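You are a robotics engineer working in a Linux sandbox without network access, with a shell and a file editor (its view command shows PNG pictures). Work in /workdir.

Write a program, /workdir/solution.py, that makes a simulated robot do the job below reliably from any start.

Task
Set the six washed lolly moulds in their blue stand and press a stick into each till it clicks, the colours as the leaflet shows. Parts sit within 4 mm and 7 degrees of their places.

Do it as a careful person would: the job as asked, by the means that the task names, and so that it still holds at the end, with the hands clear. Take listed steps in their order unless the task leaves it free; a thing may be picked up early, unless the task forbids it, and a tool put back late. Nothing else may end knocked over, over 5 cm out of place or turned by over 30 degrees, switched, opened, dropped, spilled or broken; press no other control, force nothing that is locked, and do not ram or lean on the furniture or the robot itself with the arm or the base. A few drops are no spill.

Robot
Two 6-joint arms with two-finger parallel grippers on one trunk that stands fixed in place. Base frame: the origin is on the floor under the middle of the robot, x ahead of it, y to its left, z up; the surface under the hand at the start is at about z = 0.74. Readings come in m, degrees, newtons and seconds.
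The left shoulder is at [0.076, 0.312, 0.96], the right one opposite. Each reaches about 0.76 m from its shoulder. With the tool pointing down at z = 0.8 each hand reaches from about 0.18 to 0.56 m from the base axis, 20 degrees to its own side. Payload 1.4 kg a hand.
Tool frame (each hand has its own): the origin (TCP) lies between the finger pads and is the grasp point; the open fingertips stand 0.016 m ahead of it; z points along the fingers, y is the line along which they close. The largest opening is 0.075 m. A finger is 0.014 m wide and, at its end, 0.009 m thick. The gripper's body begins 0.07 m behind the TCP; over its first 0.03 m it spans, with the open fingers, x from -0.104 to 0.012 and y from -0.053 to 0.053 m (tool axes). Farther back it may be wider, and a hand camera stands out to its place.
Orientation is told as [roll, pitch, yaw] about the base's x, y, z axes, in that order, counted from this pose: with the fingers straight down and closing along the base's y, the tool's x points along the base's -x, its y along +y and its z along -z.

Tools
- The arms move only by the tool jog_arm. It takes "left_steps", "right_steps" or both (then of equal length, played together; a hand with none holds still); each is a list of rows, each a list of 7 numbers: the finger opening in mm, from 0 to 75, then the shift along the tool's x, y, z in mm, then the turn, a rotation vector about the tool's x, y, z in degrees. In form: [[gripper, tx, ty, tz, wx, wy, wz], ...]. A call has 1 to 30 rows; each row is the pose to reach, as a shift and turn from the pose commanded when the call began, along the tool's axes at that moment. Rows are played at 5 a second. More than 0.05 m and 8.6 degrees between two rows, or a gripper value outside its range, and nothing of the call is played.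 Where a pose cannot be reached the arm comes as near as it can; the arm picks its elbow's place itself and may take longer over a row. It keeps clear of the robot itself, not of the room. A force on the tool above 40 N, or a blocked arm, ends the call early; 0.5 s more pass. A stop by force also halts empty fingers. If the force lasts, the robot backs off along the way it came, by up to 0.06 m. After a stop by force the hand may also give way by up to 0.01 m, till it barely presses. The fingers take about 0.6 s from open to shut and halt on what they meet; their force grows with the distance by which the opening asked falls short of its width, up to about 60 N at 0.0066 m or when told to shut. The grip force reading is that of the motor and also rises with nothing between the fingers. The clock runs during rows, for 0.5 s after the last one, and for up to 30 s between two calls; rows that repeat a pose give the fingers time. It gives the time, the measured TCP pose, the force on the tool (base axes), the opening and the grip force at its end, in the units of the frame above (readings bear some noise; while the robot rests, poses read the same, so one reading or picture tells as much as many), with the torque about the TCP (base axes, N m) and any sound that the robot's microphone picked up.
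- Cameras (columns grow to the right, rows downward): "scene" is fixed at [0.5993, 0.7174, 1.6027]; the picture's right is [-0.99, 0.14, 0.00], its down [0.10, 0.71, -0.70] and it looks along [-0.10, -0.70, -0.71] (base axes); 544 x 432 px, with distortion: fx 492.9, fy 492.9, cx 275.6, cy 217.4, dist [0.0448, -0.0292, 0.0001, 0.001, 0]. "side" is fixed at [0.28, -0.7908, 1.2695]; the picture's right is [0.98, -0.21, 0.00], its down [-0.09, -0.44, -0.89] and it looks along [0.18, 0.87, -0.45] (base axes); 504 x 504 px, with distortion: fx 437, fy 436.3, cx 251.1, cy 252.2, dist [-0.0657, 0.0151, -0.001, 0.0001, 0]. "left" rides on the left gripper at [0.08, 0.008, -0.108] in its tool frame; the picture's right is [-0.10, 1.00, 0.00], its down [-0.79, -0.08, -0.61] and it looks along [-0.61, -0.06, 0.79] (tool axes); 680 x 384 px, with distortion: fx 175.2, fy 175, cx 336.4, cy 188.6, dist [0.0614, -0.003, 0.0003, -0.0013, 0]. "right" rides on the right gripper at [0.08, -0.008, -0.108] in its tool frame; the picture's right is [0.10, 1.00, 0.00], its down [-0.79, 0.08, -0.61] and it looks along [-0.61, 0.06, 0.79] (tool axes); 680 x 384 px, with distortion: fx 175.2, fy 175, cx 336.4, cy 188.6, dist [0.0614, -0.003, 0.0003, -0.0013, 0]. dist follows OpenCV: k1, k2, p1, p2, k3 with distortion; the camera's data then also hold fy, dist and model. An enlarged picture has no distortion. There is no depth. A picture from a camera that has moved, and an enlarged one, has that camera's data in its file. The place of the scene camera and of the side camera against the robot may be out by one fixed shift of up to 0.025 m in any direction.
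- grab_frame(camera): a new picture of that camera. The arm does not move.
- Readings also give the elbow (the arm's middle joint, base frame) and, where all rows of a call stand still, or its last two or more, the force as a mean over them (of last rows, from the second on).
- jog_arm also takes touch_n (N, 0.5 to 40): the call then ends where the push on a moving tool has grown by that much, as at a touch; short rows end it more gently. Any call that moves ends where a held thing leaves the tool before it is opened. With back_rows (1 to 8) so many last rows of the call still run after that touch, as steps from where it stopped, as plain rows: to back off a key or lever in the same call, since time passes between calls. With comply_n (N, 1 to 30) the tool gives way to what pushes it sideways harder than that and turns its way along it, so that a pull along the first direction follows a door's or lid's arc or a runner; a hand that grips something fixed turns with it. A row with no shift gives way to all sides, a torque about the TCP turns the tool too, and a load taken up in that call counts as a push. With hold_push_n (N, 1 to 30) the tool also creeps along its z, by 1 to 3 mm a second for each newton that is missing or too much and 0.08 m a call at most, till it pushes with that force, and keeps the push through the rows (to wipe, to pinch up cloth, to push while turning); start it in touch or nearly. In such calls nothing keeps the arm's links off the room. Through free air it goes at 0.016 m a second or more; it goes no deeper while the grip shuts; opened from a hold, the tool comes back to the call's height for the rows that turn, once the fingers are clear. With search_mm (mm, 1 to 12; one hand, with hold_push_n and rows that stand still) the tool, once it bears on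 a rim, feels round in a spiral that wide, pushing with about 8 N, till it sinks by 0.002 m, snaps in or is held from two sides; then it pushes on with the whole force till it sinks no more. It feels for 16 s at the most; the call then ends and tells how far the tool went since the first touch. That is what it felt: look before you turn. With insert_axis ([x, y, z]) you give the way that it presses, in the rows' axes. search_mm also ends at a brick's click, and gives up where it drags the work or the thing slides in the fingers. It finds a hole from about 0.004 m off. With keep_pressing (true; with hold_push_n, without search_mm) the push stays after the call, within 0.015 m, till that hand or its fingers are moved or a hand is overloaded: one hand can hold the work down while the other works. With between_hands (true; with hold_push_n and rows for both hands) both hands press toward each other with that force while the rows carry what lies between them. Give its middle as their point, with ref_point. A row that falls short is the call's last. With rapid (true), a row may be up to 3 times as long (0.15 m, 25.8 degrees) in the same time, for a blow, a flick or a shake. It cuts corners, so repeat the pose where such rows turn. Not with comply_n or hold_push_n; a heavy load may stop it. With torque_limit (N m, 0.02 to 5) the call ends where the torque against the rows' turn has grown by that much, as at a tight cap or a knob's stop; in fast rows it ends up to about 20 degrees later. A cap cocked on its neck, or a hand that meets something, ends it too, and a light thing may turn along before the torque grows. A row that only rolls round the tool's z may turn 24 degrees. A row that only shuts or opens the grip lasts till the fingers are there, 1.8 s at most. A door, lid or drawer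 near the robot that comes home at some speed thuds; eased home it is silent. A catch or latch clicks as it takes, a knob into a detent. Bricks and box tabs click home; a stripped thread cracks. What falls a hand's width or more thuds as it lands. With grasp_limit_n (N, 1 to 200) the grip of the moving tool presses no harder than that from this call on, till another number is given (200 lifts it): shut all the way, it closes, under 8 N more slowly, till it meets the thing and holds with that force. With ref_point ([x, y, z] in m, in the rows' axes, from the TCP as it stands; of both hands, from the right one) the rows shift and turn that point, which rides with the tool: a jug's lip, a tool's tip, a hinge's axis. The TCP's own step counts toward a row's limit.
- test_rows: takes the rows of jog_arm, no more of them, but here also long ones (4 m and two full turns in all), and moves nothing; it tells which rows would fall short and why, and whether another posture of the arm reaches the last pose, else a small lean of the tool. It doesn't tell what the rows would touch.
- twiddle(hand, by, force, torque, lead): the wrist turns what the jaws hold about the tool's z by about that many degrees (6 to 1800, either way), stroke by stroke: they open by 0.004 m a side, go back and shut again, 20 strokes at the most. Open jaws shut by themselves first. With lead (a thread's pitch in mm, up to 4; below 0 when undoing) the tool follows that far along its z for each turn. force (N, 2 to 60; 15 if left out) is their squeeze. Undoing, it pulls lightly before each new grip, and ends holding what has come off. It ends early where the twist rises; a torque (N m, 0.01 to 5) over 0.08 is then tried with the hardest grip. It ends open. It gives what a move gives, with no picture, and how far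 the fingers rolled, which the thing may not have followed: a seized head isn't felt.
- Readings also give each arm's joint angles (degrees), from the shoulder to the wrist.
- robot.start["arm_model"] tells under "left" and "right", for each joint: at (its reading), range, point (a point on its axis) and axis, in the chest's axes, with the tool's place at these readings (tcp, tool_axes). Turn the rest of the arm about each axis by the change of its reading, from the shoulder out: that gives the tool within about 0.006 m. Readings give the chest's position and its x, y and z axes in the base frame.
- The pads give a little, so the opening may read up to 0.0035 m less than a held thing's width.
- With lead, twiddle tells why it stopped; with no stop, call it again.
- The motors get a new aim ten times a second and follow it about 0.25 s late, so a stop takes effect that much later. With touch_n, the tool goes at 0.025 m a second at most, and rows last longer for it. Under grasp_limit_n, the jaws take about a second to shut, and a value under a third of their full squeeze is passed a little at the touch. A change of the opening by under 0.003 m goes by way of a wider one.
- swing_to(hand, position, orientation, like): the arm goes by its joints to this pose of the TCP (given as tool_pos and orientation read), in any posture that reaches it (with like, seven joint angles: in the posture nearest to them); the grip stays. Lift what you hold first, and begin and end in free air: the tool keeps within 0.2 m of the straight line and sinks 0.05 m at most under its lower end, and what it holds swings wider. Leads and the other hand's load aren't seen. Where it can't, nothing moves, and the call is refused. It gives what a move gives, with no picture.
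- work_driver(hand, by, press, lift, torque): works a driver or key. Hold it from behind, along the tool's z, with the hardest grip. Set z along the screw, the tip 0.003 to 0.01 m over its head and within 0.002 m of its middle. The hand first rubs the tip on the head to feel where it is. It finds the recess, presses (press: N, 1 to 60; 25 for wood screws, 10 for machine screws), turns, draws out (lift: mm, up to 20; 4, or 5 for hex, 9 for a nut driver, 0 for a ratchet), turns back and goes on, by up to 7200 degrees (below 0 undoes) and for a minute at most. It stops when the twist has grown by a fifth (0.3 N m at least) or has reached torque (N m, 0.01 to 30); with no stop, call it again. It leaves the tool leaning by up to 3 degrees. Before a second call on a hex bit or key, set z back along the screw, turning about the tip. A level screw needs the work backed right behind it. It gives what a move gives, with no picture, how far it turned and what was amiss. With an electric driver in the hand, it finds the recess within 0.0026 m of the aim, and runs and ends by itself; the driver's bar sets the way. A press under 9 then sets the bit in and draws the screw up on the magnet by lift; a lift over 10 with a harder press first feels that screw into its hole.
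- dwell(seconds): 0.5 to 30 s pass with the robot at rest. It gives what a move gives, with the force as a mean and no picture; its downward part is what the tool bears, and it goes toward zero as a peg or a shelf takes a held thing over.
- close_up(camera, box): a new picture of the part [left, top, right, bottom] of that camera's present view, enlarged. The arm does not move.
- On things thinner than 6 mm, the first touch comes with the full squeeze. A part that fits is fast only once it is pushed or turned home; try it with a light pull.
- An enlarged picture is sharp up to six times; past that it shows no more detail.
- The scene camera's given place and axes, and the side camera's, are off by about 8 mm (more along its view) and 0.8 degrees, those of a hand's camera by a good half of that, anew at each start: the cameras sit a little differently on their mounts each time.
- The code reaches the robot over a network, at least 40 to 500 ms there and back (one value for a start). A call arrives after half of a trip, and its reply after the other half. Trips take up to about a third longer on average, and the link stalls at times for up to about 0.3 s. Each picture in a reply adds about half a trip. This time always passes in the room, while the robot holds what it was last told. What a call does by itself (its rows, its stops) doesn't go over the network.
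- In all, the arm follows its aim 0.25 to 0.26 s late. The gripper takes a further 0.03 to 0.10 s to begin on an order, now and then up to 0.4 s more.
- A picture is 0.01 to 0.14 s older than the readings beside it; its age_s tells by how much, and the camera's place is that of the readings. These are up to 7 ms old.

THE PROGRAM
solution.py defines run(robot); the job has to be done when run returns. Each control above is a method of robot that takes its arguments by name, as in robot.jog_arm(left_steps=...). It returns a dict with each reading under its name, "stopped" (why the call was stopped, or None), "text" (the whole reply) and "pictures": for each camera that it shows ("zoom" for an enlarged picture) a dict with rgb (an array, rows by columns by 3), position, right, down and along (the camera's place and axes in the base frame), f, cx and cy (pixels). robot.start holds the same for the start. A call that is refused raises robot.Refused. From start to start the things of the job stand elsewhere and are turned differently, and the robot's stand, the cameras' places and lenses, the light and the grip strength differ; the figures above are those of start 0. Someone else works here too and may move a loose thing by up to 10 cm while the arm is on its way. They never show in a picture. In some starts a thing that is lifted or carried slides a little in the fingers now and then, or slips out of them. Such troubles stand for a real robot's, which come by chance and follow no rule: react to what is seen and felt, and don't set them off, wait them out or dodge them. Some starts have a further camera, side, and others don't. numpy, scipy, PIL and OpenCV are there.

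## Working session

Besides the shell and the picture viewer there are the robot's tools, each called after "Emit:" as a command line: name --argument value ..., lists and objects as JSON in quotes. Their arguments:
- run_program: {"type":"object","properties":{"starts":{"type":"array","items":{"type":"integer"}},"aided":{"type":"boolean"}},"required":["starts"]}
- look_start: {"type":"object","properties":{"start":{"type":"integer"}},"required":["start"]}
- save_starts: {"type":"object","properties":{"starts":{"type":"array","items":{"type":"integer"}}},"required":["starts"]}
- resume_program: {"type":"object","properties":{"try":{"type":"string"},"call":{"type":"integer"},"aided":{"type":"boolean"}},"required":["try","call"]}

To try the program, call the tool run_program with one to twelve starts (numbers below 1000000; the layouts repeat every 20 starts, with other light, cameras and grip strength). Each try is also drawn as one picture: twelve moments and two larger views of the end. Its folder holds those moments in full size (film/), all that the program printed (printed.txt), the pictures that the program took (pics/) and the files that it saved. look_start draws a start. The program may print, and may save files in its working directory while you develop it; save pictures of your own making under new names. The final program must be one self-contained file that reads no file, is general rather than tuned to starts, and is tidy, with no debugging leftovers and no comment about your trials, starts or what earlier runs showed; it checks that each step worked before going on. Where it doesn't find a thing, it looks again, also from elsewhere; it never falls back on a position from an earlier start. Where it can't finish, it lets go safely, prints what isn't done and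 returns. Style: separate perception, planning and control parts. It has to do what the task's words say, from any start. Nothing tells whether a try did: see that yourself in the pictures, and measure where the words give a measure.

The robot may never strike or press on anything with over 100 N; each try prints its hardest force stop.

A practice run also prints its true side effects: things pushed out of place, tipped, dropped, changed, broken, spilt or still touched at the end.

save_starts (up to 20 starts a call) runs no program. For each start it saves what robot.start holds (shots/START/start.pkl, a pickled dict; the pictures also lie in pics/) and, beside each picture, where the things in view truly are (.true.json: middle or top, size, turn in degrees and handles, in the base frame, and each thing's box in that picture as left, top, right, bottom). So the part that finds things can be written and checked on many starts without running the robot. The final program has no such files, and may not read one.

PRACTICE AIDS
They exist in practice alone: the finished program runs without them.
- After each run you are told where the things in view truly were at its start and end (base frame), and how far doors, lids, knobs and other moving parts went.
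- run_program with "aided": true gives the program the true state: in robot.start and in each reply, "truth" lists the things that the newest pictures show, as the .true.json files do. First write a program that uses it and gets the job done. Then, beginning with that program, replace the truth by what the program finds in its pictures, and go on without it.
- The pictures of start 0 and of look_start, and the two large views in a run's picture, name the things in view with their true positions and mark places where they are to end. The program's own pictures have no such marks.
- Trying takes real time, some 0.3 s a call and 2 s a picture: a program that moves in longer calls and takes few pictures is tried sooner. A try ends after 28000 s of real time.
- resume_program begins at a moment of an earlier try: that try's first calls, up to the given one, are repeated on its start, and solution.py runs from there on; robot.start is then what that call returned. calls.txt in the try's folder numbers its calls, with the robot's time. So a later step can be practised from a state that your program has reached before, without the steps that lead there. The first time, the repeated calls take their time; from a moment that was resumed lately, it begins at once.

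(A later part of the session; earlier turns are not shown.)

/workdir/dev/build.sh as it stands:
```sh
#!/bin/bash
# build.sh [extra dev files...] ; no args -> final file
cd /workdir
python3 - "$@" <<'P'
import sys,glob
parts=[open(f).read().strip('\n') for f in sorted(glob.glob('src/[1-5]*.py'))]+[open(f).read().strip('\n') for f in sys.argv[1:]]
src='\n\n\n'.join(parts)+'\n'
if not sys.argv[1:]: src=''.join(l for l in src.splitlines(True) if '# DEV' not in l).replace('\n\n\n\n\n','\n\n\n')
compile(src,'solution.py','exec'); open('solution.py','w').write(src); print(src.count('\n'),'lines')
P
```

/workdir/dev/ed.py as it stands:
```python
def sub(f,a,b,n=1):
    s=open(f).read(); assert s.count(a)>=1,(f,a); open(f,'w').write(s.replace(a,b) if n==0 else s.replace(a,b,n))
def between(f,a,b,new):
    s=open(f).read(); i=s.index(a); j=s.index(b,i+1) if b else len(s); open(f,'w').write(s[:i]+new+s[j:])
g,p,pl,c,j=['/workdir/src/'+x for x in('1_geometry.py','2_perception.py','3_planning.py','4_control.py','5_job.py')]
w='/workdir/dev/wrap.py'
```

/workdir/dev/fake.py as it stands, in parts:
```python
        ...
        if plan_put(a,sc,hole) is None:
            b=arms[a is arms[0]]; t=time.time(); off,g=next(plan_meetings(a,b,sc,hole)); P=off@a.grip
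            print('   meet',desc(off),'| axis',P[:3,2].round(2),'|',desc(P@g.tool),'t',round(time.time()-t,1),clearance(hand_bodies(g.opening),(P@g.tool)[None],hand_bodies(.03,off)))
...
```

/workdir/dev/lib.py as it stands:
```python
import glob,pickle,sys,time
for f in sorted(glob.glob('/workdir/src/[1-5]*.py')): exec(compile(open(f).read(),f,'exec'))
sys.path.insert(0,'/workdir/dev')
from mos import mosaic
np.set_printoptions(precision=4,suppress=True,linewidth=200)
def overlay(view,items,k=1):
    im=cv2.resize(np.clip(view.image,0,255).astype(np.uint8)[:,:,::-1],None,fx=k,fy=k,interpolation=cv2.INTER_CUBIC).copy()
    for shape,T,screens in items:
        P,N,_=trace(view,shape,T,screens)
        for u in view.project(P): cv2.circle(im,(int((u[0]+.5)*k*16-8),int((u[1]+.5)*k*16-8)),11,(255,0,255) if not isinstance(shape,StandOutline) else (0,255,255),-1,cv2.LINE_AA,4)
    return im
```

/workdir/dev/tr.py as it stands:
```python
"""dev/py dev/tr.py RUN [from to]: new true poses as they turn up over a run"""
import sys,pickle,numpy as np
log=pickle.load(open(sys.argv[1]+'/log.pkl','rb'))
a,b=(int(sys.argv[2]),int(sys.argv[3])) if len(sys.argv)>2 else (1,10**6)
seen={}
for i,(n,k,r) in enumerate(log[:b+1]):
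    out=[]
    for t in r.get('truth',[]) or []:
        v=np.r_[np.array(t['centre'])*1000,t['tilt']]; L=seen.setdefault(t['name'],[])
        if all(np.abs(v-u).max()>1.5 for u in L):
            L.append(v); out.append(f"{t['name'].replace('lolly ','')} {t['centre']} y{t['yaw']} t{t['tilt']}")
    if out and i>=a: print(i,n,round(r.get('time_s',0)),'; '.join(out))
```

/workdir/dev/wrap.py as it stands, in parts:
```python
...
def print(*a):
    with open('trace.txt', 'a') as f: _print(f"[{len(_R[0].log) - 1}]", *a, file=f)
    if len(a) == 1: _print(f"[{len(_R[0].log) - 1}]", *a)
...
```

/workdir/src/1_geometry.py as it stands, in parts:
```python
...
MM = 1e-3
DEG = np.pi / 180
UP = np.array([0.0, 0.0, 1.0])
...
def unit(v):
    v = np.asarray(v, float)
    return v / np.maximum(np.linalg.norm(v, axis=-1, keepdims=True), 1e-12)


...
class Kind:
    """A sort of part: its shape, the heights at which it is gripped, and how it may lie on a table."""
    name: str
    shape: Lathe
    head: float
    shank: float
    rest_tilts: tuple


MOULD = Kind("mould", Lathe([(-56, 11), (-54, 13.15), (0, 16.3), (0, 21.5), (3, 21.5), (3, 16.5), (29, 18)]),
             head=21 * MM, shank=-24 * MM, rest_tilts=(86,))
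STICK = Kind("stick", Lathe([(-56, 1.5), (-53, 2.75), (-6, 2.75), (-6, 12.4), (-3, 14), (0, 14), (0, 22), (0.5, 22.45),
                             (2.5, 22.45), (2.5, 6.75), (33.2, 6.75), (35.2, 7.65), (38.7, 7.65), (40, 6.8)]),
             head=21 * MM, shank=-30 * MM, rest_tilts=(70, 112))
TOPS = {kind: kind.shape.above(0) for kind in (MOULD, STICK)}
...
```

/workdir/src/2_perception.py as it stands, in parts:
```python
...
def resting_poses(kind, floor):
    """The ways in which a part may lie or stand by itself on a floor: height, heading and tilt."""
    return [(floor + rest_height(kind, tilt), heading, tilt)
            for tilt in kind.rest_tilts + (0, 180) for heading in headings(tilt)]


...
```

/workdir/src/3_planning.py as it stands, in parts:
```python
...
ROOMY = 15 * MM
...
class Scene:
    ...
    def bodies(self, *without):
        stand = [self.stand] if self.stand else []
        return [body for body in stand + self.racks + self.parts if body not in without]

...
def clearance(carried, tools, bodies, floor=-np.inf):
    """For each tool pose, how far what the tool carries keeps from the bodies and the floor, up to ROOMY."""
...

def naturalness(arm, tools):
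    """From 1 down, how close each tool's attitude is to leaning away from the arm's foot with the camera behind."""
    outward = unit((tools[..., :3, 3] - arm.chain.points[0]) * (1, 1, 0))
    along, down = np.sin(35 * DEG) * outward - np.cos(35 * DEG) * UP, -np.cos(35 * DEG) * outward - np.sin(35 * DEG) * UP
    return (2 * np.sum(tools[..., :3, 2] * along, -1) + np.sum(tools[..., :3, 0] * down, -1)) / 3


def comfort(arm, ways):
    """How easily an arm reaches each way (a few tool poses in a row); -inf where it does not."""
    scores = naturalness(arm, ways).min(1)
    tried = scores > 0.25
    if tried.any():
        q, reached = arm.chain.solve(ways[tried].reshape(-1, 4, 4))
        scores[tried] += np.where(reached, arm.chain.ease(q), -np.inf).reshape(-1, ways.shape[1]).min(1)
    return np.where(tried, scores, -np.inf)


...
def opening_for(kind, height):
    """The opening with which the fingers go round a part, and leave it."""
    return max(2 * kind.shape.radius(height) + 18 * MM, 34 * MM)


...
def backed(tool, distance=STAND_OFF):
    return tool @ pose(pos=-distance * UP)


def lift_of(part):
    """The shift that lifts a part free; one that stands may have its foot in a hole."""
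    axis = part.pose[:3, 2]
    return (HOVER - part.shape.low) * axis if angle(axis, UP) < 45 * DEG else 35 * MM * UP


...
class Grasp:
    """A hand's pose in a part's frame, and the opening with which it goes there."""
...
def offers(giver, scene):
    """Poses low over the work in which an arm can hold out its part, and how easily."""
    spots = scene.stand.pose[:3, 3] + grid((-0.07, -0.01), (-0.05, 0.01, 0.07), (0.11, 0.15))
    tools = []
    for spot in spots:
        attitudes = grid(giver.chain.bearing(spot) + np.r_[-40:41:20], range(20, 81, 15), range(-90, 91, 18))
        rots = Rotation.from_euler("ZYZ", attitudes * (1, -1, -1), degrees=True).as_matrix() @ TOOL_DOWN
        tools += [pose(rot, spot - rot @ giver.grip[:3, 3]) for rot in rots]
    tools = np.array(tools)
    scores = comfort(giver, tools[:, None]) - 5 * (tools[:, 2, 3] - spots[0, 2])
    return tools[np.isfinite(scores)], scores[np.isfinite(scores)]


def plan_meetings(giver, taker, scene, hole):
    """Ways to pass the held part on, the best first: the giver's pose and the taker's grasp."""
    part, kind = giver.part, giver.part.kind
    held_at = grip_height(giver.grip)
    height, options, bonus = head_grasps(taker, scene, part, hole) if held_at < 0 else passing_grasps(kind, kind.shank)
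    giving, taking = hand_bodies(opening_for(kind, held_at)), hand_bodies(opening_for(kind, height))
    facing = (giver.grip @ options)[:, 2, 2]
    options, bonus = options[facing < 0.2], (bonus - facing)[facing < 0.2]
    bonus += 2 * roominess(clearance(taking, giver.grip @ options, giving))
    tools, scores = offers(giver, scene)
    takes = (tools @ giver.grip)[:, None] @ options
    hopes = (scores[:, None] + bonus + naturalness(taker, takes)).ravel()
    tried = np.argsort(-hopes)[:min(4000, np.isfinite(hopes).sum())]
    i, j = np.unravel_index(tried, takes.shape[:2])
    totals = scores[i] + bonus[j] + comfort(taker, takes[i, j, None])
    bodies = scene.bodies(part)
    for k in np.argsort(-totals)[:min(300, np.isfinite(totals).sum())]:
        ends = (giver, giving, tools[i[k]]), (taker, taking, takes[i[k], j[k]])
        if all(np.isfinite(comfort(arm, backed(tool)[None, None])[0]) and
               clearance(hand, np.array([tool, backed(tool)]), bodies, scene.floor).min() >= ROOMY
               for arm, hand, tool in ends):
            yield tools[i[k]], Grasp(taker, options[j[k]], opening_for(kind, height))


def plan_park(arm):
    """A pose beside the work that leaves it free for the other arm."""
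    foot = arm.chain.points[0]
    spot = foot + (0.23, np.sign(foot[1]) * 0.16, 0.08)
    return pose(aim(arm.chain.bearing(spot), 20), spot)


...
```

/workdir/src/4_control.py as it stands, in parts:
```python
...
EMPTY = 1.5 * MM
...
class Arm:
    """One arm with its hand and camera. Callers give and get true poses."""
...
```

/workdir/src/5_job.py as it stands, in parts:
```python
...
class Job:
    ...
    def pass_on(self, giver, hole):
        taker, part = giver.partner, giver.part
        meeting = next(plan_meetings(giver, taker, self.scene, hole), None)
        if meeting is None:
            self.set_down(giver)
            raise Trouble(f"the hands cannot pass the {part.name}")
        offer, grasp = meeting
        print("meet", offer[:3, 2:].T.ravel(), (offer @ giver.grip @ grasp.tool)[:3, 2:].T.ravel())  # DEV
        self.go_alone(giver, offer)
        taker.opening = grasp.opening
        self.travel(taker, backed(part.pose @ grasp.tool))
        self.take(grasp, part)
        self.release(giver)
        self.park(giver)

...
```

```bash
cd /workdir && PYTHONPATH=dev python3 - <<'E'
from ed import *
sub(g,'''its shape, the heights at which it is gripped, and how it may lie on a table."""''','''its shape, the heights at which it is gripped, and the tilts at which it may rest."""''')
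sub(g,"rest_tilts=(86,))","rest_tilts=(0, 86, 180))")
sub(g,"rest_tilts=(70, 112))","rest_tilts=(0, 70, 112))")
sub(p,"for tilt in kind.rest_tilts + (0, 180) for","for tilt in kind.rest_tilts for")
sub(pl,'''def lift_of(part):''','''def approach(tools):
    """For each of some tool poses, the way from the stand-off to it."""
    return np.stack([backed(tools), tools], 1)


def lift_of(part):''')
sub(pl,"scores = comfort(giver, tools[:, None]) - 5","scores = comfort(giver, approach(tools)) - 5")
between(pl,"    totals = scores[i] + bonus[j] + comfort(taker, takes[i, j, None])","def plan_park",'''    tools, takes, options = tools[i], takes[i, j], options[j]
    totals = scores[i] + bonus[j] + comfort(taker, approach(takes))
    for k in np.argsort(-totals)[:min(300, np.isfinite(totals).sum())]:
        if all(clearance(hand, approach(tool[None])[0], scene.bodies(part), scene.floor).min() >= ROOMY
               for hand, tool in ((giving, tools[k]), (taking, takes[k]))):
            return tools[k], Grasp(taker, options[k], opening_for(kind, height))
    return None


''')
sub(pl,'''def plan_meetings(giver, taker, scene, hole):
    """Ways to pass the held part on, the best first: the giver's pose and the taker's grasp."""''','''def plan_meeting(giver, taker, scene, hole):
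    """The best way to pass the held part on: the giver's pose and the taker's grasp; None if there is none."""''')
sub(j,"next(plan_meetings(giver, taker, self.scene, hole), None)","plan_meeting(giver, taker, self.scene, hole)")
sub('/workdir/dev/fake.py',"next(plan_meetings(a,b,sc,hole))","plan_meeting(a,b,sc,hole)")
E
dev/py dev/fake.py
```

```text
white mould 2 left p=[0.4   0.175 0.775] az=-0 tilt=20 roll=-0 t 1.7
   meet p=[0.412 0.016 0.905] az=-80 tilt=80 roll=-0 | axis [ 0.09 -0.49  0.87] | p=[ 0.417 -0.014  0.946] az=95 tilt=55 roll=6 t 22.6 [0.015]
   put p=[ 0.519 -0.079  0.84 ] az=30 tilt=25 roll=-0 0.0
white mould 1 left p=[0.57  0.175 0.775] az=-0 tilt=20 roll=-0 t 1.5
   meet p=[0.412 0.016 0.905] az=-80 tilt=80 roll=-0 | axis [ 0.09 -0.49  0.87] | p=[ 0.417 -0.014  0.945] az=100 tilt=60 roll=-0 t 2.1 [0.015]
   put p=[ 0.519 -0.012  0.84 ] az=40 tilt=30 roll=-0 0.0
white mould 0 left p=[0.4   0.25  0.775] az=-0 tilt=20 roll=-0 t 1.5
   meet p=[0.412 0.016 0.905] az=-80 tilt=80 roll=-0 | axis [ 0.09 -0.49  0.87] | p=[ 0.417 -0.014  0.945] az=100 tilt=65 roll=-0 t 1.8 [0.015]
   put p=[0.519 0.056 0.84 ] az=40 tilt=35 roll=0 0.0
white mould 5 left p=[0.57  0.25  0.775] az=-0 tilt=20 roll=-0 t 1.8
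   meet p=[0.412 0.016 0.905] az=-80 tilt=80 roll=-0 | axis [ 0.09 -0.49  0.87] | p=[ 0.417 -0.014  0.946] az=95 tilt=55 roll=6 t 7.5 [0.015]
   put p=[ 0.447 -0.079  0.84 ] az=20 tilt=25 roll=0 0.0
white mould 4 left p=[0.4   0.325 0.775] az=-0 tilt=20 roll=-0 t 1.8
   meet p=[0.412 0.016 0.905] az=-80 tilt=80 roll=-0 | axis [ 0.09 -0.49  0.87] | p=[ 0.417 -0.014  0.946] az=95 tilt=55 roll=6 t 2.5 [0.015]
   put p=[ 0.447 -0.011  0.84 ] az=20 tilt=25 roll=0 0.0
white mould 3 left p=[0.57  0.325 0.775] az=-0 tilt=20 roll=-0 t 1.7
   meet p=[0.412 0.016 0.905] az=-80 tilt=80 roll=-0 | axis [ 0.09 -0.49  0.87] | p=[ 0.417 -0.014  0.946] az=95 tilt=55 roll=6 t 2.6 [0.015]
   put p=[0.447 0.057 0.84 ] az=20 tilt=25 roll=0 0.0
purple stick 2 right p=[ 0.482 -0.31   0.835] az=0 tilt=25 roll=0 t 1.8
   put p=[ 0.519 -0.08   0.869] az=40 tilt=25 roll=0 0.1
yellow stick 1 right p=[ 0.402 -0.21   0.835] az=0 tilt=30 roll=0 t 2.5
   put p=[ 0.519 -0.012  0.869] az=40 tilt=30 roll=-0 0.1
red stick 0 right p=[ 0.402 -0.309  0.834] az=-20 tilt=35 roll=0 t 2.4
   put p=[0.519 0.056 0.869] az=40 tilt=35 roll=-0 0.1
orange stick 5 right p=[ 0.483 -0.211  0.835] az=20 tilt=25 roll=0 t 3.0
   put p=[ 0.447 -0.079  0.869] az=30 tilt=25 roll=0 0.1
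pink stick 4 right p=[ 0.563 -0.311  0.835] az=20 tilt=25 roll=0 t 3.9
   put p=[ 0.447 -0.011  0.869] az=30 tilt=25 roll=0 0.2
green stick 3 right p=[ 0.563 -0.211  0.835] az=20 tilt=25 roll=0 t 3.6
   put p=[0.447 0.057 0.869] az=30 tilt=25 roll=0 0.1
```

```bash
cd /workdir && dev/py -m cProfile -s tottime dev/fake.py 2>&1 | grep -v "^   put\|^white\|stick " | head -40 | cut -c1-170
```

```text
   meet p=[0.412 0.016 0.905] az=-80 tilt=80 roll=-0 | axis [ 0.09 -0.49  0.87] | p=[ 0.417 -0.014  0.946] az=95 tilt=55 roll=6 t 16.6 [0.015]
   meet p=[0.412 0.016 0.905] az=-80 tilt=80 roll=-0 | axis [ 0.09 -0.49  0.87] | p=[ 0.417 -0.014  0.945] az=100 tilt=60 roll=-0 t 2.9 [0.015]
   meet p=[0.412 0.016 0.905] az=-80 tilt=80 roll=-0 | axis [ 0.09 -0.49  0.87] | p=[ 0.417 -0.014  0.945] az=100 tilt=65 roll=-0 t 2.0 [0.015]
   meet p=[0.412 0.016 0.905] az=-80 tilt=80 roll=-0 | axis [ 0.09 -0.49  0.87] | p=[ 0.417 -0.014  0.946] az=95 tilt=55 roll=6 t 4.7 [0.015]
   meet p=[0.412 0.016 0.905] az=-80 tilt=80 roll=-0 | axis [ 0.09 -0.49  0.87] | p=[ 0.417 -0.014  0.946] az=95 tilt=55 roll=6 t 3.1 [0.015]
   meet p=[0.412 0.016 0.905] az=-80 tilt=80 roll=-0 | axis [ 0.09 -0.49  0.87] | p=[ 0.417 -0.014  0.946] az=95 tilt=55 roll=6 t 2.6 [0.015]
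         8699819 function calls (8685057 primitive calls) in 61.001 seconds

   Ordered by: internal time

   ncalls  tottime  percall  cumtime  percall filename:lineno(function)
      582    7.877    0.014    9.878    0.017 3_planning.py:104(naturalness)
        6    7.317    1.220   31.808    5.301 3_planning.py:251(plan_meeting)
   543531    6.877    0.000    6.877    0.000 {method 'reduce' of 'numpy.ufunc' objects}
     8372    5.053    0.001    9.178    0.001 1_geometry.py:149(distance)
    18308    4.672    0.000    4.672    0.000 {built-in method numpy._core._multiarray_umath.c_einsum}
     9154    4.004    0.000    8.815    0.001 1_geometry.py:386(read)
     4583    3.264    0.001    3.383    0.001 _linalg.py:1689(svd)
     1299    2.177    0.002   20.862    0.016 3_planning.py:86(clearance)
   155549    2.123    0.000    2.666    0.000 1_geometry.py:48(place)
     4579    1.765    0.000    6.243    0.001 1_geometry.py:65(gap)
      578    1.577    0.003   20.536    0.036 1_geometry.py:419(_descend)
    89774    1.351    0.000    3.988    0.000 _linalg.py:2623(norm)
    12880    0.744    0.000    2.510    0.000 1_geometry.py:213(distance)
     4579    0.714    0.000    0.834    0.000 _linalg.py:382(solve)
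     9158    0.571    0.000    1.362    0.000 numeric.py:1556(cross)
    89347    0.549    0.000    0.549    0.000 _methods.py:98(_clip)
     4575    0.512    0.000   10.733    0.002 1_geometry.py:395(true)
    22880    0.489    0.000    0.936    0.000 _linalg.py:557(inv)
      599    0.432    0.001    0.432    0.001 {method 'argsort' of 'numpy.ndarray' objects}
   379518    0.379    0.000    1.764    0.000 fromnumeric.py:51(_wrapfunc)
   138680    0.358    0.000    0.902    0.000 fromnumeric.py:89(_wrapreduction_any_all)
     4619    0.297    0.000    0.530    0.000 numeric.py:2373(isclose)
   120204    0.292    0.000    0.986    0.000 numeric.py:680(flatnonzero)
     4619    0.289    0.000    0.340    0.000 _linalg.py:2380(det)
    13478    0.262    0.000    0.262    0.000 1_geometry.py:34(turn)
    55376    0.253    0.000    0.383    0.000 numeric.py:1420(normalize_axis_tuple)
    54250    0.251    0.000    0.345    0.000 _twodim_base_impl.py:176(eye)
   454210    0.229    0.000    0.230    0.000 {built-in method builtins.getattr}
    89347    0.215    0.000    0.986    0.000 fromnumeric.py:2241(clip)
```

```bash
cd /workdir && PYTHONPATH=dev python3 - <<'E'
from ed import *
between(pl,"def naturalness(arm, tools):","def comfort(",'''def wished_axes(arm, spots):
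    """The tool's axes that suit an arm at some spots, each scaled by how much it matters: the tool leans
    away from the arm's foot, with the camera behind it."""
    outward = unit((spots - arm.chain.points[0]) * (1, 1, 0))
    sin, cos = np.sin(35 * DEG), np.cos(35 * DEG)
    return np.stack([-cos * outward - sin * UP, 0 * outward, 2 * (sin * outward - cos * UP)], -1) / 3


''')
sub(pl,"    scores = naturalness(arm, ways).min(1)\n","    scores = np.sum(wished_axes(arm, ways[..., :3, 3]) * ways[..., :3, :3], (-2, -1)).min(1)\n")
between(pl,"    takes = (tools @ giver.grip)[:, None] @ options","    totals = scores[i]",'''    parts = tools @ giver.grip
    wished = np.swapaxes(parts[:, :3, :3], 1, 2) @ wished_axes(taker, parts[:, :3, 3])
    hopes = scores[:, None] + bonus + wished.reshape(-1, 9) @ options[:, :3, :3].reshape(-1, 9).T
    i, j = np.unravel_index(np.argsort(-hopes, axis=None)[:min(3000, np.isfinite(hopes).sum())], hopes.shape)
    tools, takes, options = tools[i], parts[i] @ options[j], options[j]
''')
E
dev/py dev/fake.py | grep meet
```

```text
   meet p=[0.412 0.016 0.905] az=-80 tilt=80 roll=-0 | axis [ 0.09 -0.49  0.87] | p=[ 0.417 -0.014  0.946] az=95 tilt=55 roll=6 t 2.6 [0.015]
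   meet p=[0.412 0.016 0.905] az=-80 tilt=80 roll=-0 | axis [ 0.09 -0.49  0.87] | p=[ 0.417 -0.014  0.945] az=100 tilt=60 roll=-0 t 1.9 [0.015]
   meet p=[0.412 0.016 0.905] az=-80 tilt=80 roll=-0 | axis [ 0.09 -0.49  0.87] | p=[ 0.417 -0.014  0.945] az=100 tilt=65 roll=-0 t 1.4 [0.015]
   meet p=[0.412 0.016 0.905] az=-80 tilt=80 roll=-0 | axis [ 0.09 -0.49  0.87] | p=[ 0.417 -0.014  0.946] az=95 tilt=55 roll=6 t 2.5 [0.015]
   meet p=[0.412 0.016 0.905] az=-80 tilt=80 roll=-0 | axis [ 0.09 -0.49  0.87] | p=[ 0.417 -0.014  0.946] az=95 tilt=55 roll=6 t 1.9 [0.015]
   meet p=[0.412 0.016 0.905] az=-80 tilt=80 roll=-0 | axis [ 0.09 -0.49  0.87] | p=[ 0.417 -0.014  0.946] az=95 tilt=55 roll=6 t 1.9 [0.015]
```

```bash
cd /workdir && cat > dev/x_drop.py <<'E'
# ---- dev only: open the fingers now and then while carrying, to practise the recovery
import random as _rnd, zlib as _zl
_DROP_P = {'mould': 0.012, 'stick': 0.022}
_DROP_MAX = {'mould': 2, 'stick': 2}
_drops = {'mould': 0, 'stick': 0}
_play = Arm.play
class _Tap:
    def __init__(s, robot, k, w): s.r, s.k, s.w, s.Refused = robot, k, w, robot.Refused
    def jog_arm(s, **kw):
        key = [n for n in kw if n.endswith('_steps')][0]
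        rows = [list(r) for r in kw[key][:s.k + 1]]
        rows[-1][0] = s.w
        rows += [list(rows[-1]), list(rows[-1]), [0] + rows[-1][1:], [0] + rows[-1][1:], [0] + rows[-1][1:], [0] + rows[-1][1:]]
        r = dict(s.r.jog_arm(**{key: rows[-30:]})); r['stopped'] = r['stopped'] or 'the held thing left the tool (test)'
        return r
def _dplay(self, readings, **options):
    if not hasattr(Arm, '_rng'): Arm._rng = _rnd.Random(_zl.crc32(self.lens['rgb'].tobytes()) + SALT)
    if self.part and not self.partner.part and self.opening == 0 and not options and len(readings) > 2 and self.width > EMPTY and not self.part.hole is not None:
        n = self.part.kind.name
        hits = [k for k in range(min(len(readings), 22)) if Arm._rng.random() < _DROP_P[n]]
        if hits and _drops[n] < _DROP_MAX[n]:
            _drops[n] += 1; robot = self.robot; self.robot = _Tap(robot, hits[0], min(75, self.width / MM + 14))
            try: r = _play(self, readings)
            finally: self.robot = robot
            print(f"TEST DROP {self.part.name} by {self.side} at {self.tool[:3, 3]} row {hits[0]}/{len(readings)}")
            return r
    return _play(self, readings, **options)
Arm.play = _dplay
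SALT = 0
E
dev/build.sh dev/x_drop.py dev/wrap.py
```

```text
1941 lines
```

Emit:
run_program --starts '[1,3,4,19]' --aided true

```text
start 1: the program ran to its end; ended at 1117 s after 537 calls; force stops 0; side effects: none; picture: runs/011_start1/film.png
truly, at the start (base frame, m): lolly mould middle [0.583, 0.325, 0.771], turned -90.0 degrees; lolly mould middle [0.583, 0.25, 0.771], turned -90.0 degrees; lolly mould middle [0.583, 0.175, 0.771], turned -90.0 degrees; lolly mould middle [0.413, 0.325, 0.771], turned -90.0 degrees; lolly mould middle [0.413, 0.25, 0.771], turned -90.0 degrees; lolly mould middle [0.413, 0.175, 0.771], turned -90.0 degrees; lolly stick middle [0.405, -0.31, 0.802], turned -90.0 degrees; lolly stick middle [0.405, -0.21, 0.802], turned -90.0 degrees; lolly stick middle [0.485, -0.31, 0.802], turned -90.0 degrees; lolly stick middle [0.565, -0.21, 0.802], turned -90.0 degrees; lolly stick middle [0.565, -0.31, 0.802], turned -90.0 degrees; lolly stick middle [0.485, -0.21, 0.802], turned -90.0 degrees
truly, at the end (base frame, m): lolly mould middle [0.45, 0.057, 0.803], turned -155.0 degrees; lolly mould middle [0.448, -0.076, 0.803], turned 124.0 degrees; lolly mould middle [0.521, -0.009, 0.803], turned 123.0 degrees; lolly mould middle [0.448, -0.01, 0.803], turned 122.0 degrees; lolly mould middle [0.52, 0.059, 0.803], turned 135.0 degrees; lolly mould middle [0.52, -0.079, 0.803], turned 132.0 degrees; lolly stick middle [0.52, 0.059, 0.838], turned -18.0 degrees; lolly stick middle [0.521, -0.009, 0.838], turned 1.0 degrees; lolly stick middle [0.52, -0.079, 0.838], turned -111.0 degrees; lolly stick middle [0.45, 0.057, 0.838], turned -59.0 degrees; lolly stick middle [0.448, -0.01, 0.838], turned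 -73.0 degrees; lolly stick middle [0.448, -0.076, 0.838], turned -35.0 degrees
[228] TEST DROP white mould by left at [0.577 0.282 0.818] row 1/17
[228] front left mould: the left arm was stopped: the held thing left the tool (test)
[247] TEST DROP white mould by left at [0.565 0.211 0.837] row 3/18
[247] front left mould: the left arm was stopped: the held thing left the tool (test)
[311] TEST DROP yellow stick by right at [ 0.517 -0.042  0.993] row 7/11
[311] back middle stick: the right arm was stopped: the held thing left the tool (test)
[335] back middle stick: the hands cannot pass the yellow stick
[361] back middle stick: no loose yellow stick was found
[386] TEST DROP yellow stick by left at [0.556 0.073 0.926] row 9/17
[386] back middle stick: the left arm was stopped: the held thing left the tool (test)
[396] back middle stick: the yellow stick is not where it was expected
[405] back middle stick: the yellow stick is not where it was expected
[511] back left mould: the white mould is not where it was expected
[537] All six moulds stand with their sticks clicked in.

start 3: the program ran to its end; ended at 708 s after 410 calls; force stops 0; side effects: none; picture: runs/011_start3/film.png
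truly, at the start (base frame, m): lolly mould middle [0.583, 0.325, 0.771], turned -90.0 degrees; lolly mould middle [0.583, 0.25, 0.771], turned -90.0 degrees; lolly mould middle [0.583, 0.175, 0.771], turned -90.0 degrees; lolly mould middle [0.413, 0.325, 0.771], turned -90.0 degrees; lolly mould middle [0.413, 0.25, 0.771], turned -90.0 degrees; lolly mould middle [0.413, 0.175, 0.771], turned -90.0 degrees; lolly stick middle [0.405, -0.31, 0.802], turned -90.0 degrees; lolly stick middle [0.405, -0.21, 0.802], turned -90.0 degrees; lolly stick middle [0.485, -0.31, 0.802], turned -90.0 degrees; lolly stick middle [0.565, -0.21, 0.802], turned -90.0 degrees; lolly stick middle [0.565, -0.31, 0.802], turned -90.0 degrees; lolly stick middle [0.485, -0.21, 0.802], turned -90.0 degrees; mould stand middle [0.485, -0.01, 0.783], turned -90.0 degrees; wooden draining board middle [0.505, -0.01, 0.771], turned -90.0 degrees
truly, at the end (base frame, m): lolly mould middle [0.447, 0.058, 0.803], turned 133.0 degrees; lolly mould middle [0.448, -0.078, 0.803], turned 154.0 degrees; lolly mould middle [0.521, -0.01, 0.803], turned 136.0 degrees; lolly mould middle [0.447, -0.009, 0.803], turned 122.0 degrees; lolly mould middle [0.522, 0.057, 0.803], turned 136.0 degrees; lolly mould middle [0.522, -0.079, 0.803], turned -135.0 degrees; lolly stick middle [0.522, 0.057, 0.838], turned -54.0 degrees; lolly stick middle [0.521, -0.01, 0.838], turned -135.0 degrees; lolly stick middle [0.522, -0.079, 0.838], turned -77.0 degrees; lolly stick middle [0.447, 0.058, 0.838], turned -58.0 degrees; lolly stick middle [0.447, -0.009, 0.838], turned -73.0 degrees; lolly stick middle [0.448, -0.078, 0.838], turned -50.0 degrees
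[279] TEST DROP yellow stick by right at [0.502 0.002 0.945] row 9/11
[279] back middle stick: the right arm was stopped: the held thing left the tool (test)
[362] TEST DROP pink stick by right at [ 0.54  -0.282  0.895] row 0/15
[362] front middle stick: the right arm was stopped: the held thing left the tool (test)
[410] All six moulds stand with their sticks clicked in.

start 4: the program ran to its end; ended at 855 s after 421 calls; force stops 0; side effects: none; picture: runs/011_start4/film.png
truly, at the start (base frame, m): lolly mould middle [0.583, 0.325, 0.771], turned -90.0 degrees; lolly mould middle [0.583, 0.25, 0.771], turned -90.0 degrees; lolly mould middle [0.583, 0.175, 0.771], turned -90.0 degrees; lolly mould middle [0.413, 0.325, 0.771], turned -90.0 degrees; lolly mould middle [0.413, 0.25, 0.771], turned -90.0 degrees; lolly mould middle [0.413, 0.175, 0.771], turned -90.0 degrees; lolly stick middle [0.405, -0.31, 0.802], turned -90.0 degrees; lolly stick middle [0.405, -0.21, 0.802], turned -90.0 degrees; lolly stick middle [0.485, -0.31, 0.802], turned -90.0 degrees; lolly stick middle [0.565, -0.21, 0.802], turned -90.0 degrees; lolly stick middle [0.565, -0.31, 0.802], turned -90.0 degrees; lolly stick middle [0.485, -0.21, 0.802], turned -90.0 degrees
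truly, at the end (base frame, m): lolly mould middle [0.451, 0.056, 0.803], turned 153.0 degrees; lolly mould middle [0.451, -0.075, 0.803], turned 127.0 degrees; lolly mould middle [0.522, -0.011, 0.803], turned 120.0 degrees; lolly mould middle [0.45, -0.01, 0.803], turned 123.0 degrees; lolly mould middle [0.52, 0.056, 0.803], turned 160.0 degrees; lolly mould middle [0.521, -0.078, 0.803], turned 141.0 degrees; lolly stick middle [0.52, 0.056, 0.838], turned -20.0 degrees; lolly stick middle [0.522, -0.011, 0.838], turned -61.0 degrees; lolly stick middle [0.521, -0.078, 0.838], turned -51.0 degrees; lolly stick middle [0.451, 0.056, 0.838], turned -69.0 degrees; lolly stick middle [0.45, -0.01, 0.838], turned -76.0 degrees; lolly stick middle [0.451, -0.075, 0.838], turned -65.0 degrees
[142] TEST DROP white mould by right at [0.508 0.026 0.94 ] row 8/13
[142] back left mould: the right arm was stopped: the held thing left the tool (test)
[282] TEST DROP yellow stick by right at [ 0.527 -0.022  0.968] row 9/11
[282] back middle stick: the right arm was stopped: the held thing left the tool (test)
[298] TEST DROP yellow stick by left at [ 0.526 -0.021  0.923] row 2/6
[298] back middle stick: the left arm was stopped: the held thing left the tool (test)
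[421] All six moulds stand with their sticks clicked in.

start 19: the program ran to its end; ended at 1386 s after 340 calls; force stops 0; side effects: none; picture: runs/011_start19/film.png
truly, at the start (base frame, m): lolly mould middle [0.583, 0.325, 0.771], turned -90.0 degrees; lolly mould middle [0.583, 0.25, 0.771], turned -90.0 degrees; lolly mould middle [0.583, 0.175, 0.771], turned -90.0 degrees; lolly mould middle [0.413, 0.325, 0.771], turned -90.0 degrees; lolly mould middle [0.413, 0.25, 0.771], turned -90.0 degrees; lolly mould middle [0.413, 0.175, 0.771], turned -90.0 degrees; lolly stick middle [0.405, -0.31, 0.802], turned -90.0 degrees; lolly stick middle [0.405, -0.21, 0.802], turned -90.0 degrees; lolly stick middle [0.485, -0.31, 0.802], turned -90.0 degrees; lolly stick middle [0.565, -0.21, 0.802], turned -90.0 degrees; lolly stick middle [0.565, -0.31, 0.802], turned -90.0 degrees; lolly stick middle [0.485, -0.21, 0.802], turned -90.0 degrees; mould stand middle [0.485, -0.01, 0.783], turned -90.0 degrees; wooden draining board middle [0.505, -0.01, 0.771], turned -90.0 degrees
truly, at the end (base frame, m): lolly mould middle [0.582, 0.323, 0.771], turned -91.0 degrees; lolly mould middle [0.52, 0.056, 0.803], turned 141.0 degrees; lolly mould middle [0.521, -0.078, 0.803], turned 129.0 degrees; lolly mould middle [0.413, 0.323, 0.771], turned -91.0 degrees; lolly mould middle [0.521, -0.009, 0.803], turned 124.0 degrees; lolly mould middle [0.522, -0.165, 0.793], turned -136.0 degrees; lolly stick middle [0.405, -0.31, 0.802], turned -90.0 degrees; lolly stick middle [0.405, -0.21, 0.802], turned -90.0 degrees; lolly stick middle [0.485, -0.31, 0.802], turned -90.0 degrees; lolly stick middle [0.565, -0.21, 0.802], turned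 -90.0 degrees; lolly stick middle [0.565, -0.31, 0.802], turned -90.0 degrees; lolly stick middle [0.485, -0.21, 0.802], turned -90.0 degrees
d can get at the white mould
[319] front right mould: no hand can get at the white mould
[323] front right mould: no hand can get at the white mould
[333] front right mould: the white mould is not where it was expected
[340] Not done: front right mould, front middle mould, front left mould, back right stick, back middle stick, back left stick, front right stick, front middle stick, front left stick
[340] Traceback (most recent call last):
  File "solution.py", line 1939, in run
    try: _run(r)
         ~~~~^^^
  File "solution.py", line 1850, in run
    job.do()
    ~~~~~~^^
  File "solution.py", line 1827, in do
    self.fill(*step)
    ~~~~~~~~~^^^^^^^
  File "solution.py", line 1810, in fill
    return self.advance(kind, hole)
           ~~~~~~~~~~~~^^^^^^^^^^^^
  File "solution.py", line 1779, in advance
    part = self.choose(kind, hole)
  File "solution.py", line 1562, in choose
    self.survey(*part.pose[:2, 3], 0.18)
    ~~~~~~~~~~~^^^^^^^^^^^^^^^^^^^^^^^^^
  File "solution.py", line 1537, in survey
    self.find_missing(arm, view, spot, fallen)
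    ~~~~~~~~~~~~~~~~~^^^^^^^^^^^^^^^^^^^^^^^^^
  File "solution.py", line 1522, in find_missing
    found = find_parts(view, kind, colour, scene.floor, self.screens(arm), in_area, count, fallen)
  File "solution.py", line 1924, in find_parts
    parts = _find(view, kind, colour, floors, screens, *a); sc = [(_name(b.shape), b.pose.copy()) for b in screens]
  File "solution.py", line 844, in find_parts
    part = explain(view, kind, colour, np.array(seed), fallen_poses(kind, floor), 12, screens)
  File "solution.py", line 808, in explain
    score, part.pose = slide(view, part.seen_shape, colour, part.pose, shifts, 4 * MM, screens)
                       ~~~~~^^^^^^^^^^^^^^^^^^^^^^^^^^^^^^^^^^^^^^^^^^^^^^^^^^^^^^^^^^^^^^^^^^^
  File "solution.py", line 654, in slide
    points, normals, seen = trace(view, shape, guess, screens)
                            ~~~~~^^^^^^^^^^^^^^^^^^^^^^^^^^^^^
  File "solution.py", line 605, in trace
    visible = in_sight(view, points, screens)
  File "solution.py", line 592, in in_sight
    visible = (view.local(points)[:, 2] > 0.02) & (sample(view.open, view.project(points)) > 0.5)
                                                   ~~~~~~^^^^^^^^^^^^^^^^^^^^^^^^^^^^^^^^^
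  File "solution.py", line 487, in sample
    flat = uv.reshape(-1, uv.shape[-2], 2).astype(np.float32)
           ~~~~~~~~~~^^^^^^^^^^^^^^^^^^^^^
ValueError: cannot reshape array of size 0 into shape (0,2)
```

```bash
cd /workdir && awk -F'[][]' '$2>=150' runs/011_start19/trace.txt | cut -c1-170 | grep -v "check white mould [01].[09]" | head -120; dev/py dev/tr.py runs/011_start19 150 400 | cut -c1-200
```

```text
[150] pick white mould left [ 0.606 -0.022 -0.795  0.374  0.241  0.775]
[152] sight white mould 0.99 1.0 [ 0.3 -0.8  1.7 -0.  -0.3 -0. ]
[158] grip 0.0362 0.0298 [-1.2 -0.2  0.1] [0.5 0.  0.1 0.1 0.  0.1]
[161] back middle mould: the fingers did not close on the white mould
[164] pick white mould left [-0.215  0.009 -0.977  0.377  0.242  0.777]
[166] sight white mould 1.0 1.0 [-1.5 -0.2  0.9  0.  -0.2  0.3]
[170] grip 0.0366 0.0298 [-7.3  0.3  0.6] [-0.1 -1.  -0.7 -0.3 -0.  -0. ]
[173] back middle mould: the fingers did not close on the white mould
[176] pick white mould left [ 0.291 -0.332 -0.898  0.374  0.244  0.781]
[178] sight white mould 0.96 1.0 [ 0.5  1.2  1.2 -0.  -0.7  0.3]
[182] grip 0.0387 0.0296 [-3.5 -1.1  0.3] [ 1.   1.6 -0.7  0.5 -0.   0.6]
[185] back middle mould: the fingers did not close on the white mould
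[188] pick white mould left [ 0.322  0.31  -0.895  0.374  0.237  0.779]
[190] sight white mould 1.0 1.0 [-0.3  0.4  2.5  0.   0.2 -0. ]
[194] grip 0.0391 0.0296 [ 2.7 -2.8 -0.3] [-0.3 -2.4 -1.1 -0.9 -0.3 -0.1]
[197] back middle mould: the fingers did not close on the white mould
[200] pick white mould left [-0.056 -0.34  -0.939  0.378  0.246  0.78 ]
[202] sight white mould 0.97 1.0 [-2.1 -1.3  3.2 -0.  -0.8  0.4]
[206] grip 0.0334 0.0298 [2.5 3.  8.2] [ 3.3  2.5  2.2  0.8 -0.7  0.3]
[209] back middle mould: the fingers did not close on the white mould
[212] pick white mould left [-0.059  0.343 -0.938  0.377  0.237  0.782]
[214] sight white mould 1.0 1.0 [-1.3  0.6  1.9  0.  -1.1 -0.1]
[219] grip 0.0324 0.0298 [ 2.  -1.2 10.8] [ 1.9 -3.1  3.3 -0.8 -0.6 -0.1]
[220] meet [ 0.144 -0.895 -0.423  0.41   0.015  0.913] [-0.138  0.813 -0.566  0.418 -0.02   0.948]
[223] sight white mould 0.99 0.92 [-2.2  0.4  1.9  5.9 -0.2 -0.7]
[229] grip 0.034 0.0351 [-2.2 -0.8  0.2] [ 0.4  0.6  1.1  0.  -0.1  0.2]
[233] reply right the held thing left the tool (test) None 0.0 [-3.3 -2.  -2.3] [ 0.519 -0.017  0.94 ] []
[233] TEST DROP white mould by right at [ 0.519 -0.017  0.94 ] row 15/16
[233] back middle mould: the right arm was stopped: the held thing left the tool (test)
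[237] found seated white mould 1 [ 1.7  1.7 -0.8 -1.1 -0.1 -0. ]
[241] check white mould 0.56 1.0 [ 2.2  7.3  0.5 -0.3  0.4 -0.2]
[241] pick white mould left [ 0.363  0.003 -0.932  0.562  0.247  0.773]
[243] sight white mould 1.0 1.0 [-0.7 -1.2  1.8 -0.   0.7 -0.1]
[245] grip 0.0281 0.0298 [-7.6  1.2  0.9] [-0.   1.3  0.   0.1 -0.   0.3]
[246] meet [ 0.23  -0.958 -0.174  0.473  0.008  0.906] [-0.207  0.883 -0.422  0.479 -0.022  0.946]
[249] sight white mould 0.97 0.84 [ 2.4 -0.   0.3  3.8  1.5  0.4]
[253] grip 0.0335 0.0351 [-3.6 -0.3 -0.1] [ 0.2  0.3  0.1  0.2  0.1 -0.1]
[258] held white mould 0.87 0.73 [ 2.1  1.2 -2.2  0.  -0.3 -0. ]
[258] stand 0.91 0.33 [-1.  -1.5  0.6  0.4  0.4  0.3]
[260] held white mould 0.94 0.74 [-0.3 -0.3 -0.6 -0.2  0.2 -0. ]
[260] stand 0.91 0.36 [-0.7 -0.6  0.8  0.3  0.3  0.1]
[264] down [ 0.4  0.1 -0.4  0.1 -0.1 -0.2] [ 0.6 -0.2  2.3]
[267] home white mould 0.85 0.9 [ 2.  -0.4 -0.9 -2.3  2.3  0. ]
[277] check white mould 0.86 0.9 [-1.7 -0.7 -0.7  0.  -0.1 -0. ]
[283] found white mould [ 0.522 -0.168  0.779] [ 0.002 -0.01  -1.   ] False
[287] check orange stick 1.0 1.0 [-2.1 -0.8  3.4 -0.  -0.1  0. ]
[287] check green stick 1.0 1.0 [-2.1 -1.4  1.9  0.  -0.  -0. ]
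[287] check yellow stick 0.0 0.0 [0. 0. 0. 0. 0. 0.]
[287] check white mould 0.81 1.0 [ 1.1  0.8  0.3  0.5 -0.4  0. ]
[287] front right mould: no hand can get at the white mould
[289] check orange stick 0.96 1.0 [-0.5  1.  -0.9 -0.2 -0.2  0. ]
[289] check green stick 1.0 1.0 [-0.6  1.3 -0.2 -0.  -0.1  0. ]
[289] check yellow stick 1.0 0.74 [-2.2  0.3 -1.7 -0.2 -0.  -0. ]
[291] check green stick 0.91 1.0 [-1.9  1.5 -0.6 -0.2 -0.1  0. ]
[293] check red stick 1.0 0.57 [-0.2 -0.2  2.3  0.   0.  -0. ]
[293] check orange stick 0.83 1.0 [-0.5  1.4 -0.2  0.  -0.1  0. ]
[293] check green stick 1.0 1.0 [-0.1  2.5 -0.9 -0.1 -0.   0. ]
[293] check purple stick 0.93 1.0 [-0.4  0.1  1.4 -0.  -0.   0. ]
[293] check pink stick 0.98 1.0 [-0.4  1.1  0.2 -0.1  0.  -0. ]
[293] check yellow stick 0.76 1.0 [-1.8  0.2 -0.2 -0.2  0.1 -0. ]
[296] found white mould [0.722 0.035 0.77 ] [-0.993  0.034  0.109] False
[298] check white mould 0.6 1.0 [ 2.1  1.7  1.1 -0.3  0.1 -3.2]
[298] front right mould: no hand can get at the white mould
[305] check white mould 0.84 1.0 [ 2.1 -1.6 -0.5  0.3 -0.4 -0. ]
[305] check green stick 1.0 1.0 [ 1.1 -5.9  0.1  0.3 -0.  -0. ]
[305] found white mould [ 0.525 -0.168  0.778] [-0.001  0.001 -1.   ] False
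[307] check orange stick 1.0 1.0 [ 0.1 -1.7  1.7  0.1  0.2 -0. ]
[307] check green stick 1.0 1.0 [ 1.3 -2.5  0.2  0.2  0.1 -0. ]
[307] check yellow stick 1.0 0.58 [-1.4 -0.3  1.4  0.1  0.1  0. ]
[307] front right mould: no hand can get at the white mould
[309] check orange stick 0.83 1.0 [-0.5 -0.1 -0.7 -0.1 -0.1  0. ]
[309] check green stick 0.98 1.0 [-1.   1.6 -0.3 -0.  -0.1  0. ]
[309] check yellow stick 0.95 1.0 [-2.4 -0.2 -0.4 -0.1 -0.  -0. ]
[311] check green stick 0.93 1.0 [-3.2  3.3 -0.4 -0.1 -0.2  0. ]
[313] check red stick 0.74 1.0 [-0.5  1.3 -3.6 -0.  -0.1  0. ]
[313] check orange stick 0.92 1.0 [-0.4  0.2  0.2 -0.2 -0.2  0. ]
[313] check green stick 0.98 1.0 [-0.4  3.7 -0.8 -0.3  0.   0. ]
[313] check purple stick 0.96 1.0 [ 1.4  1.7 -3.8 -0.1 -0.1 -0. ]
[313] check pink stick 0.96 1.0 [-0.5  0.6  0.7 -0.1 -0.  -0. ]
[313] check yellow stick 0.98 1.0 [-2.1  0.8 -1.1 -0.2 -0.  -0. ]
[316] found white mould [ 0.527 -0.166  0.778] [-0.013  0.001 -1.   ] False
[319] check orange stick 0.85 1.0 [-2.4  1.  -1.4 -0.1 -0.  -0. ]
[319] check green stick 1.0 1.0 [-3.4  2.9  0.2 -0.  -0.1  0. ]
[319] check yellow stick 0.98 1.0 [-4.2  1.  -1.5 -0.1 -0.2 -0. ]
[319] front right mould: no hand can get at the white mould
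[321] check orange stick 0.98 1.0 [ 1.4 -2.1  0.8  0.2  0.1  0. ]
[321] check green stick 1.0 1.0 [ 0.7 -2.3  0.7  0.3 -0.1 -0.1]
[321] check yellow stick 1.0 1.0 [-0.7  0.1  1.3  0.2 -0.1  0. ]
[321] found white mould [ 0.525 -0.165  0.779] [ 0.005  0.001 -1.   ] False
[323] check white mould 0.84 1.0 [ 2.5 -1.6  0.4 -0.1 -0.9  0. ]
[323] check orange stick 0.93 1.0 [ 0.8 -4.2  1.9  0.1  0.   0. ]
[323] check green stick 1.0 1.0 [ 0.8 -6.4  0.8  0.4 -0.1 -0. ]
[323] check yellow stick 0.97 1.0 [-0.4 -1.6  1.6  0.  -0.1  0. ]
[323] front right mould: no hand can get at the white mould
[325] check orange stick 0.95 1.0 [-0.5 -2.4  3.   0.2 -0.1  0. ]
[325] check green stick 1.0 1.0 [ 0.9 -1.3  0.1  0.1  0.  -0. ]
[325] check yellow stick 1.0 0.23 [-1.1 -0.9 -0.  -0.   0.  -0. ]
[327] check green stick 0.98 1.0 [-1.9  0.9  2.1  0.2 -0.  -0. ]
[327] found white mould [ 0.523 -0.165  0.78 ] [-0.684 -0.306  0.662] False
[329] check orange stick 0.93 1.0 [-0.7 -3.1  3.1 -0.  -0.1  0. ]
[329] check green stick 1.0 1.0 [-1.3 -2.4  2.   0.1 -0.1 -0. ]
[329] check yellow stick 0.0 0.0 [0. 0. 0. 0. 0. 0.]
[329] check white mould 0.73 0.93 [ 2.4 -2.2 -2.   1.6  0.4  1.8]
[329] pick white mould right [ 0.673  0.182 -0.717  0.51  -0.183  0.8  ]
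[331] sight white mould 0.82 0.22 [-1.6 -3.3 -8.8  1.9 -2.4  0.6]
[333] front right mould: the white mould is not where it was expected
[336] check orange stick 0.85 1.0 [ 0.1 -0.6 -1.  -0.1  0.  -0. ]
[336] check green stick 1.0 1.0 [-1.   1.1 -0.4 -0.1 -0.1  0. ]
[336] check yellow stick 1.0 0.65 [-2.3 -0.4 -0.5 -0.2 -0.  -0. ]
[336] found white mould [0.726 0.017 0.771] [-0.785 -0.57   0.244] False
[339] check white mould 0.42 1.0 [ 2.5  1.5  0.1  0.2 -0.7 -1. ]
[340] Not done: front right mould, front middle mould, front left mould, back right stick, back middle stick, back left stick, front right stick, front middle stick, fron
[340] Traceback (most recent call last):
    self.survey(*part.pose[:2, 3], 0.18)
    visible = (view.local(points)[:, 2] > 0.02) & (sample(view.open, view.project(points)) > 0.5)
158 jog_arm 460 mould [0.582, 0.323, 0.771] y-91.0 t90; mould [0.582, 0.248, 0.771] y-91.0 t90; mould [0.413, 0.323, 0.771] y-91.0 t90
206 jog_arm 549 mould [0.397, 0.251, 0.773] y-90.0 t95
219 jog_arm 572 mould [0.397, 0.247, 0.775] y-94.0 t96
220 jog_arm 574 mould [0.394, 0.248, 0.802] y-93.0 t97
221 jog_arm 581 mould [0.412, 0.011, 0.918] y-168.0 t31
233 jog_arm 611 mould [0.521, -0.009, 0.803] y124.0 t0
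246 jog_arm 662 mould [0.584, 0.248, 0.801] y-91.0 t91
247 jog_arm 669 mould [0.474, 0.011, 0.919] y-160.0 t33
257 jog_arm 697 mould [0.526, 0.059, 0.898] y141.0 t0
259 jog_arm 699 mould [0.518, 0.055, 0.897] y141.0 t1
261 jog_arm 702 mould [0.52, 0.057, 0.901] y141.0 t0
262 jog_arm 706 mould [0.52, 0.057, 0.823] y141.0 t0
263 jog_arm 707 mould [0.52, 0.056, 0.818] y141.0 t0
264 jog_arm 709 mould [0.52, 0.056, 0.804] y141.0 t0
```

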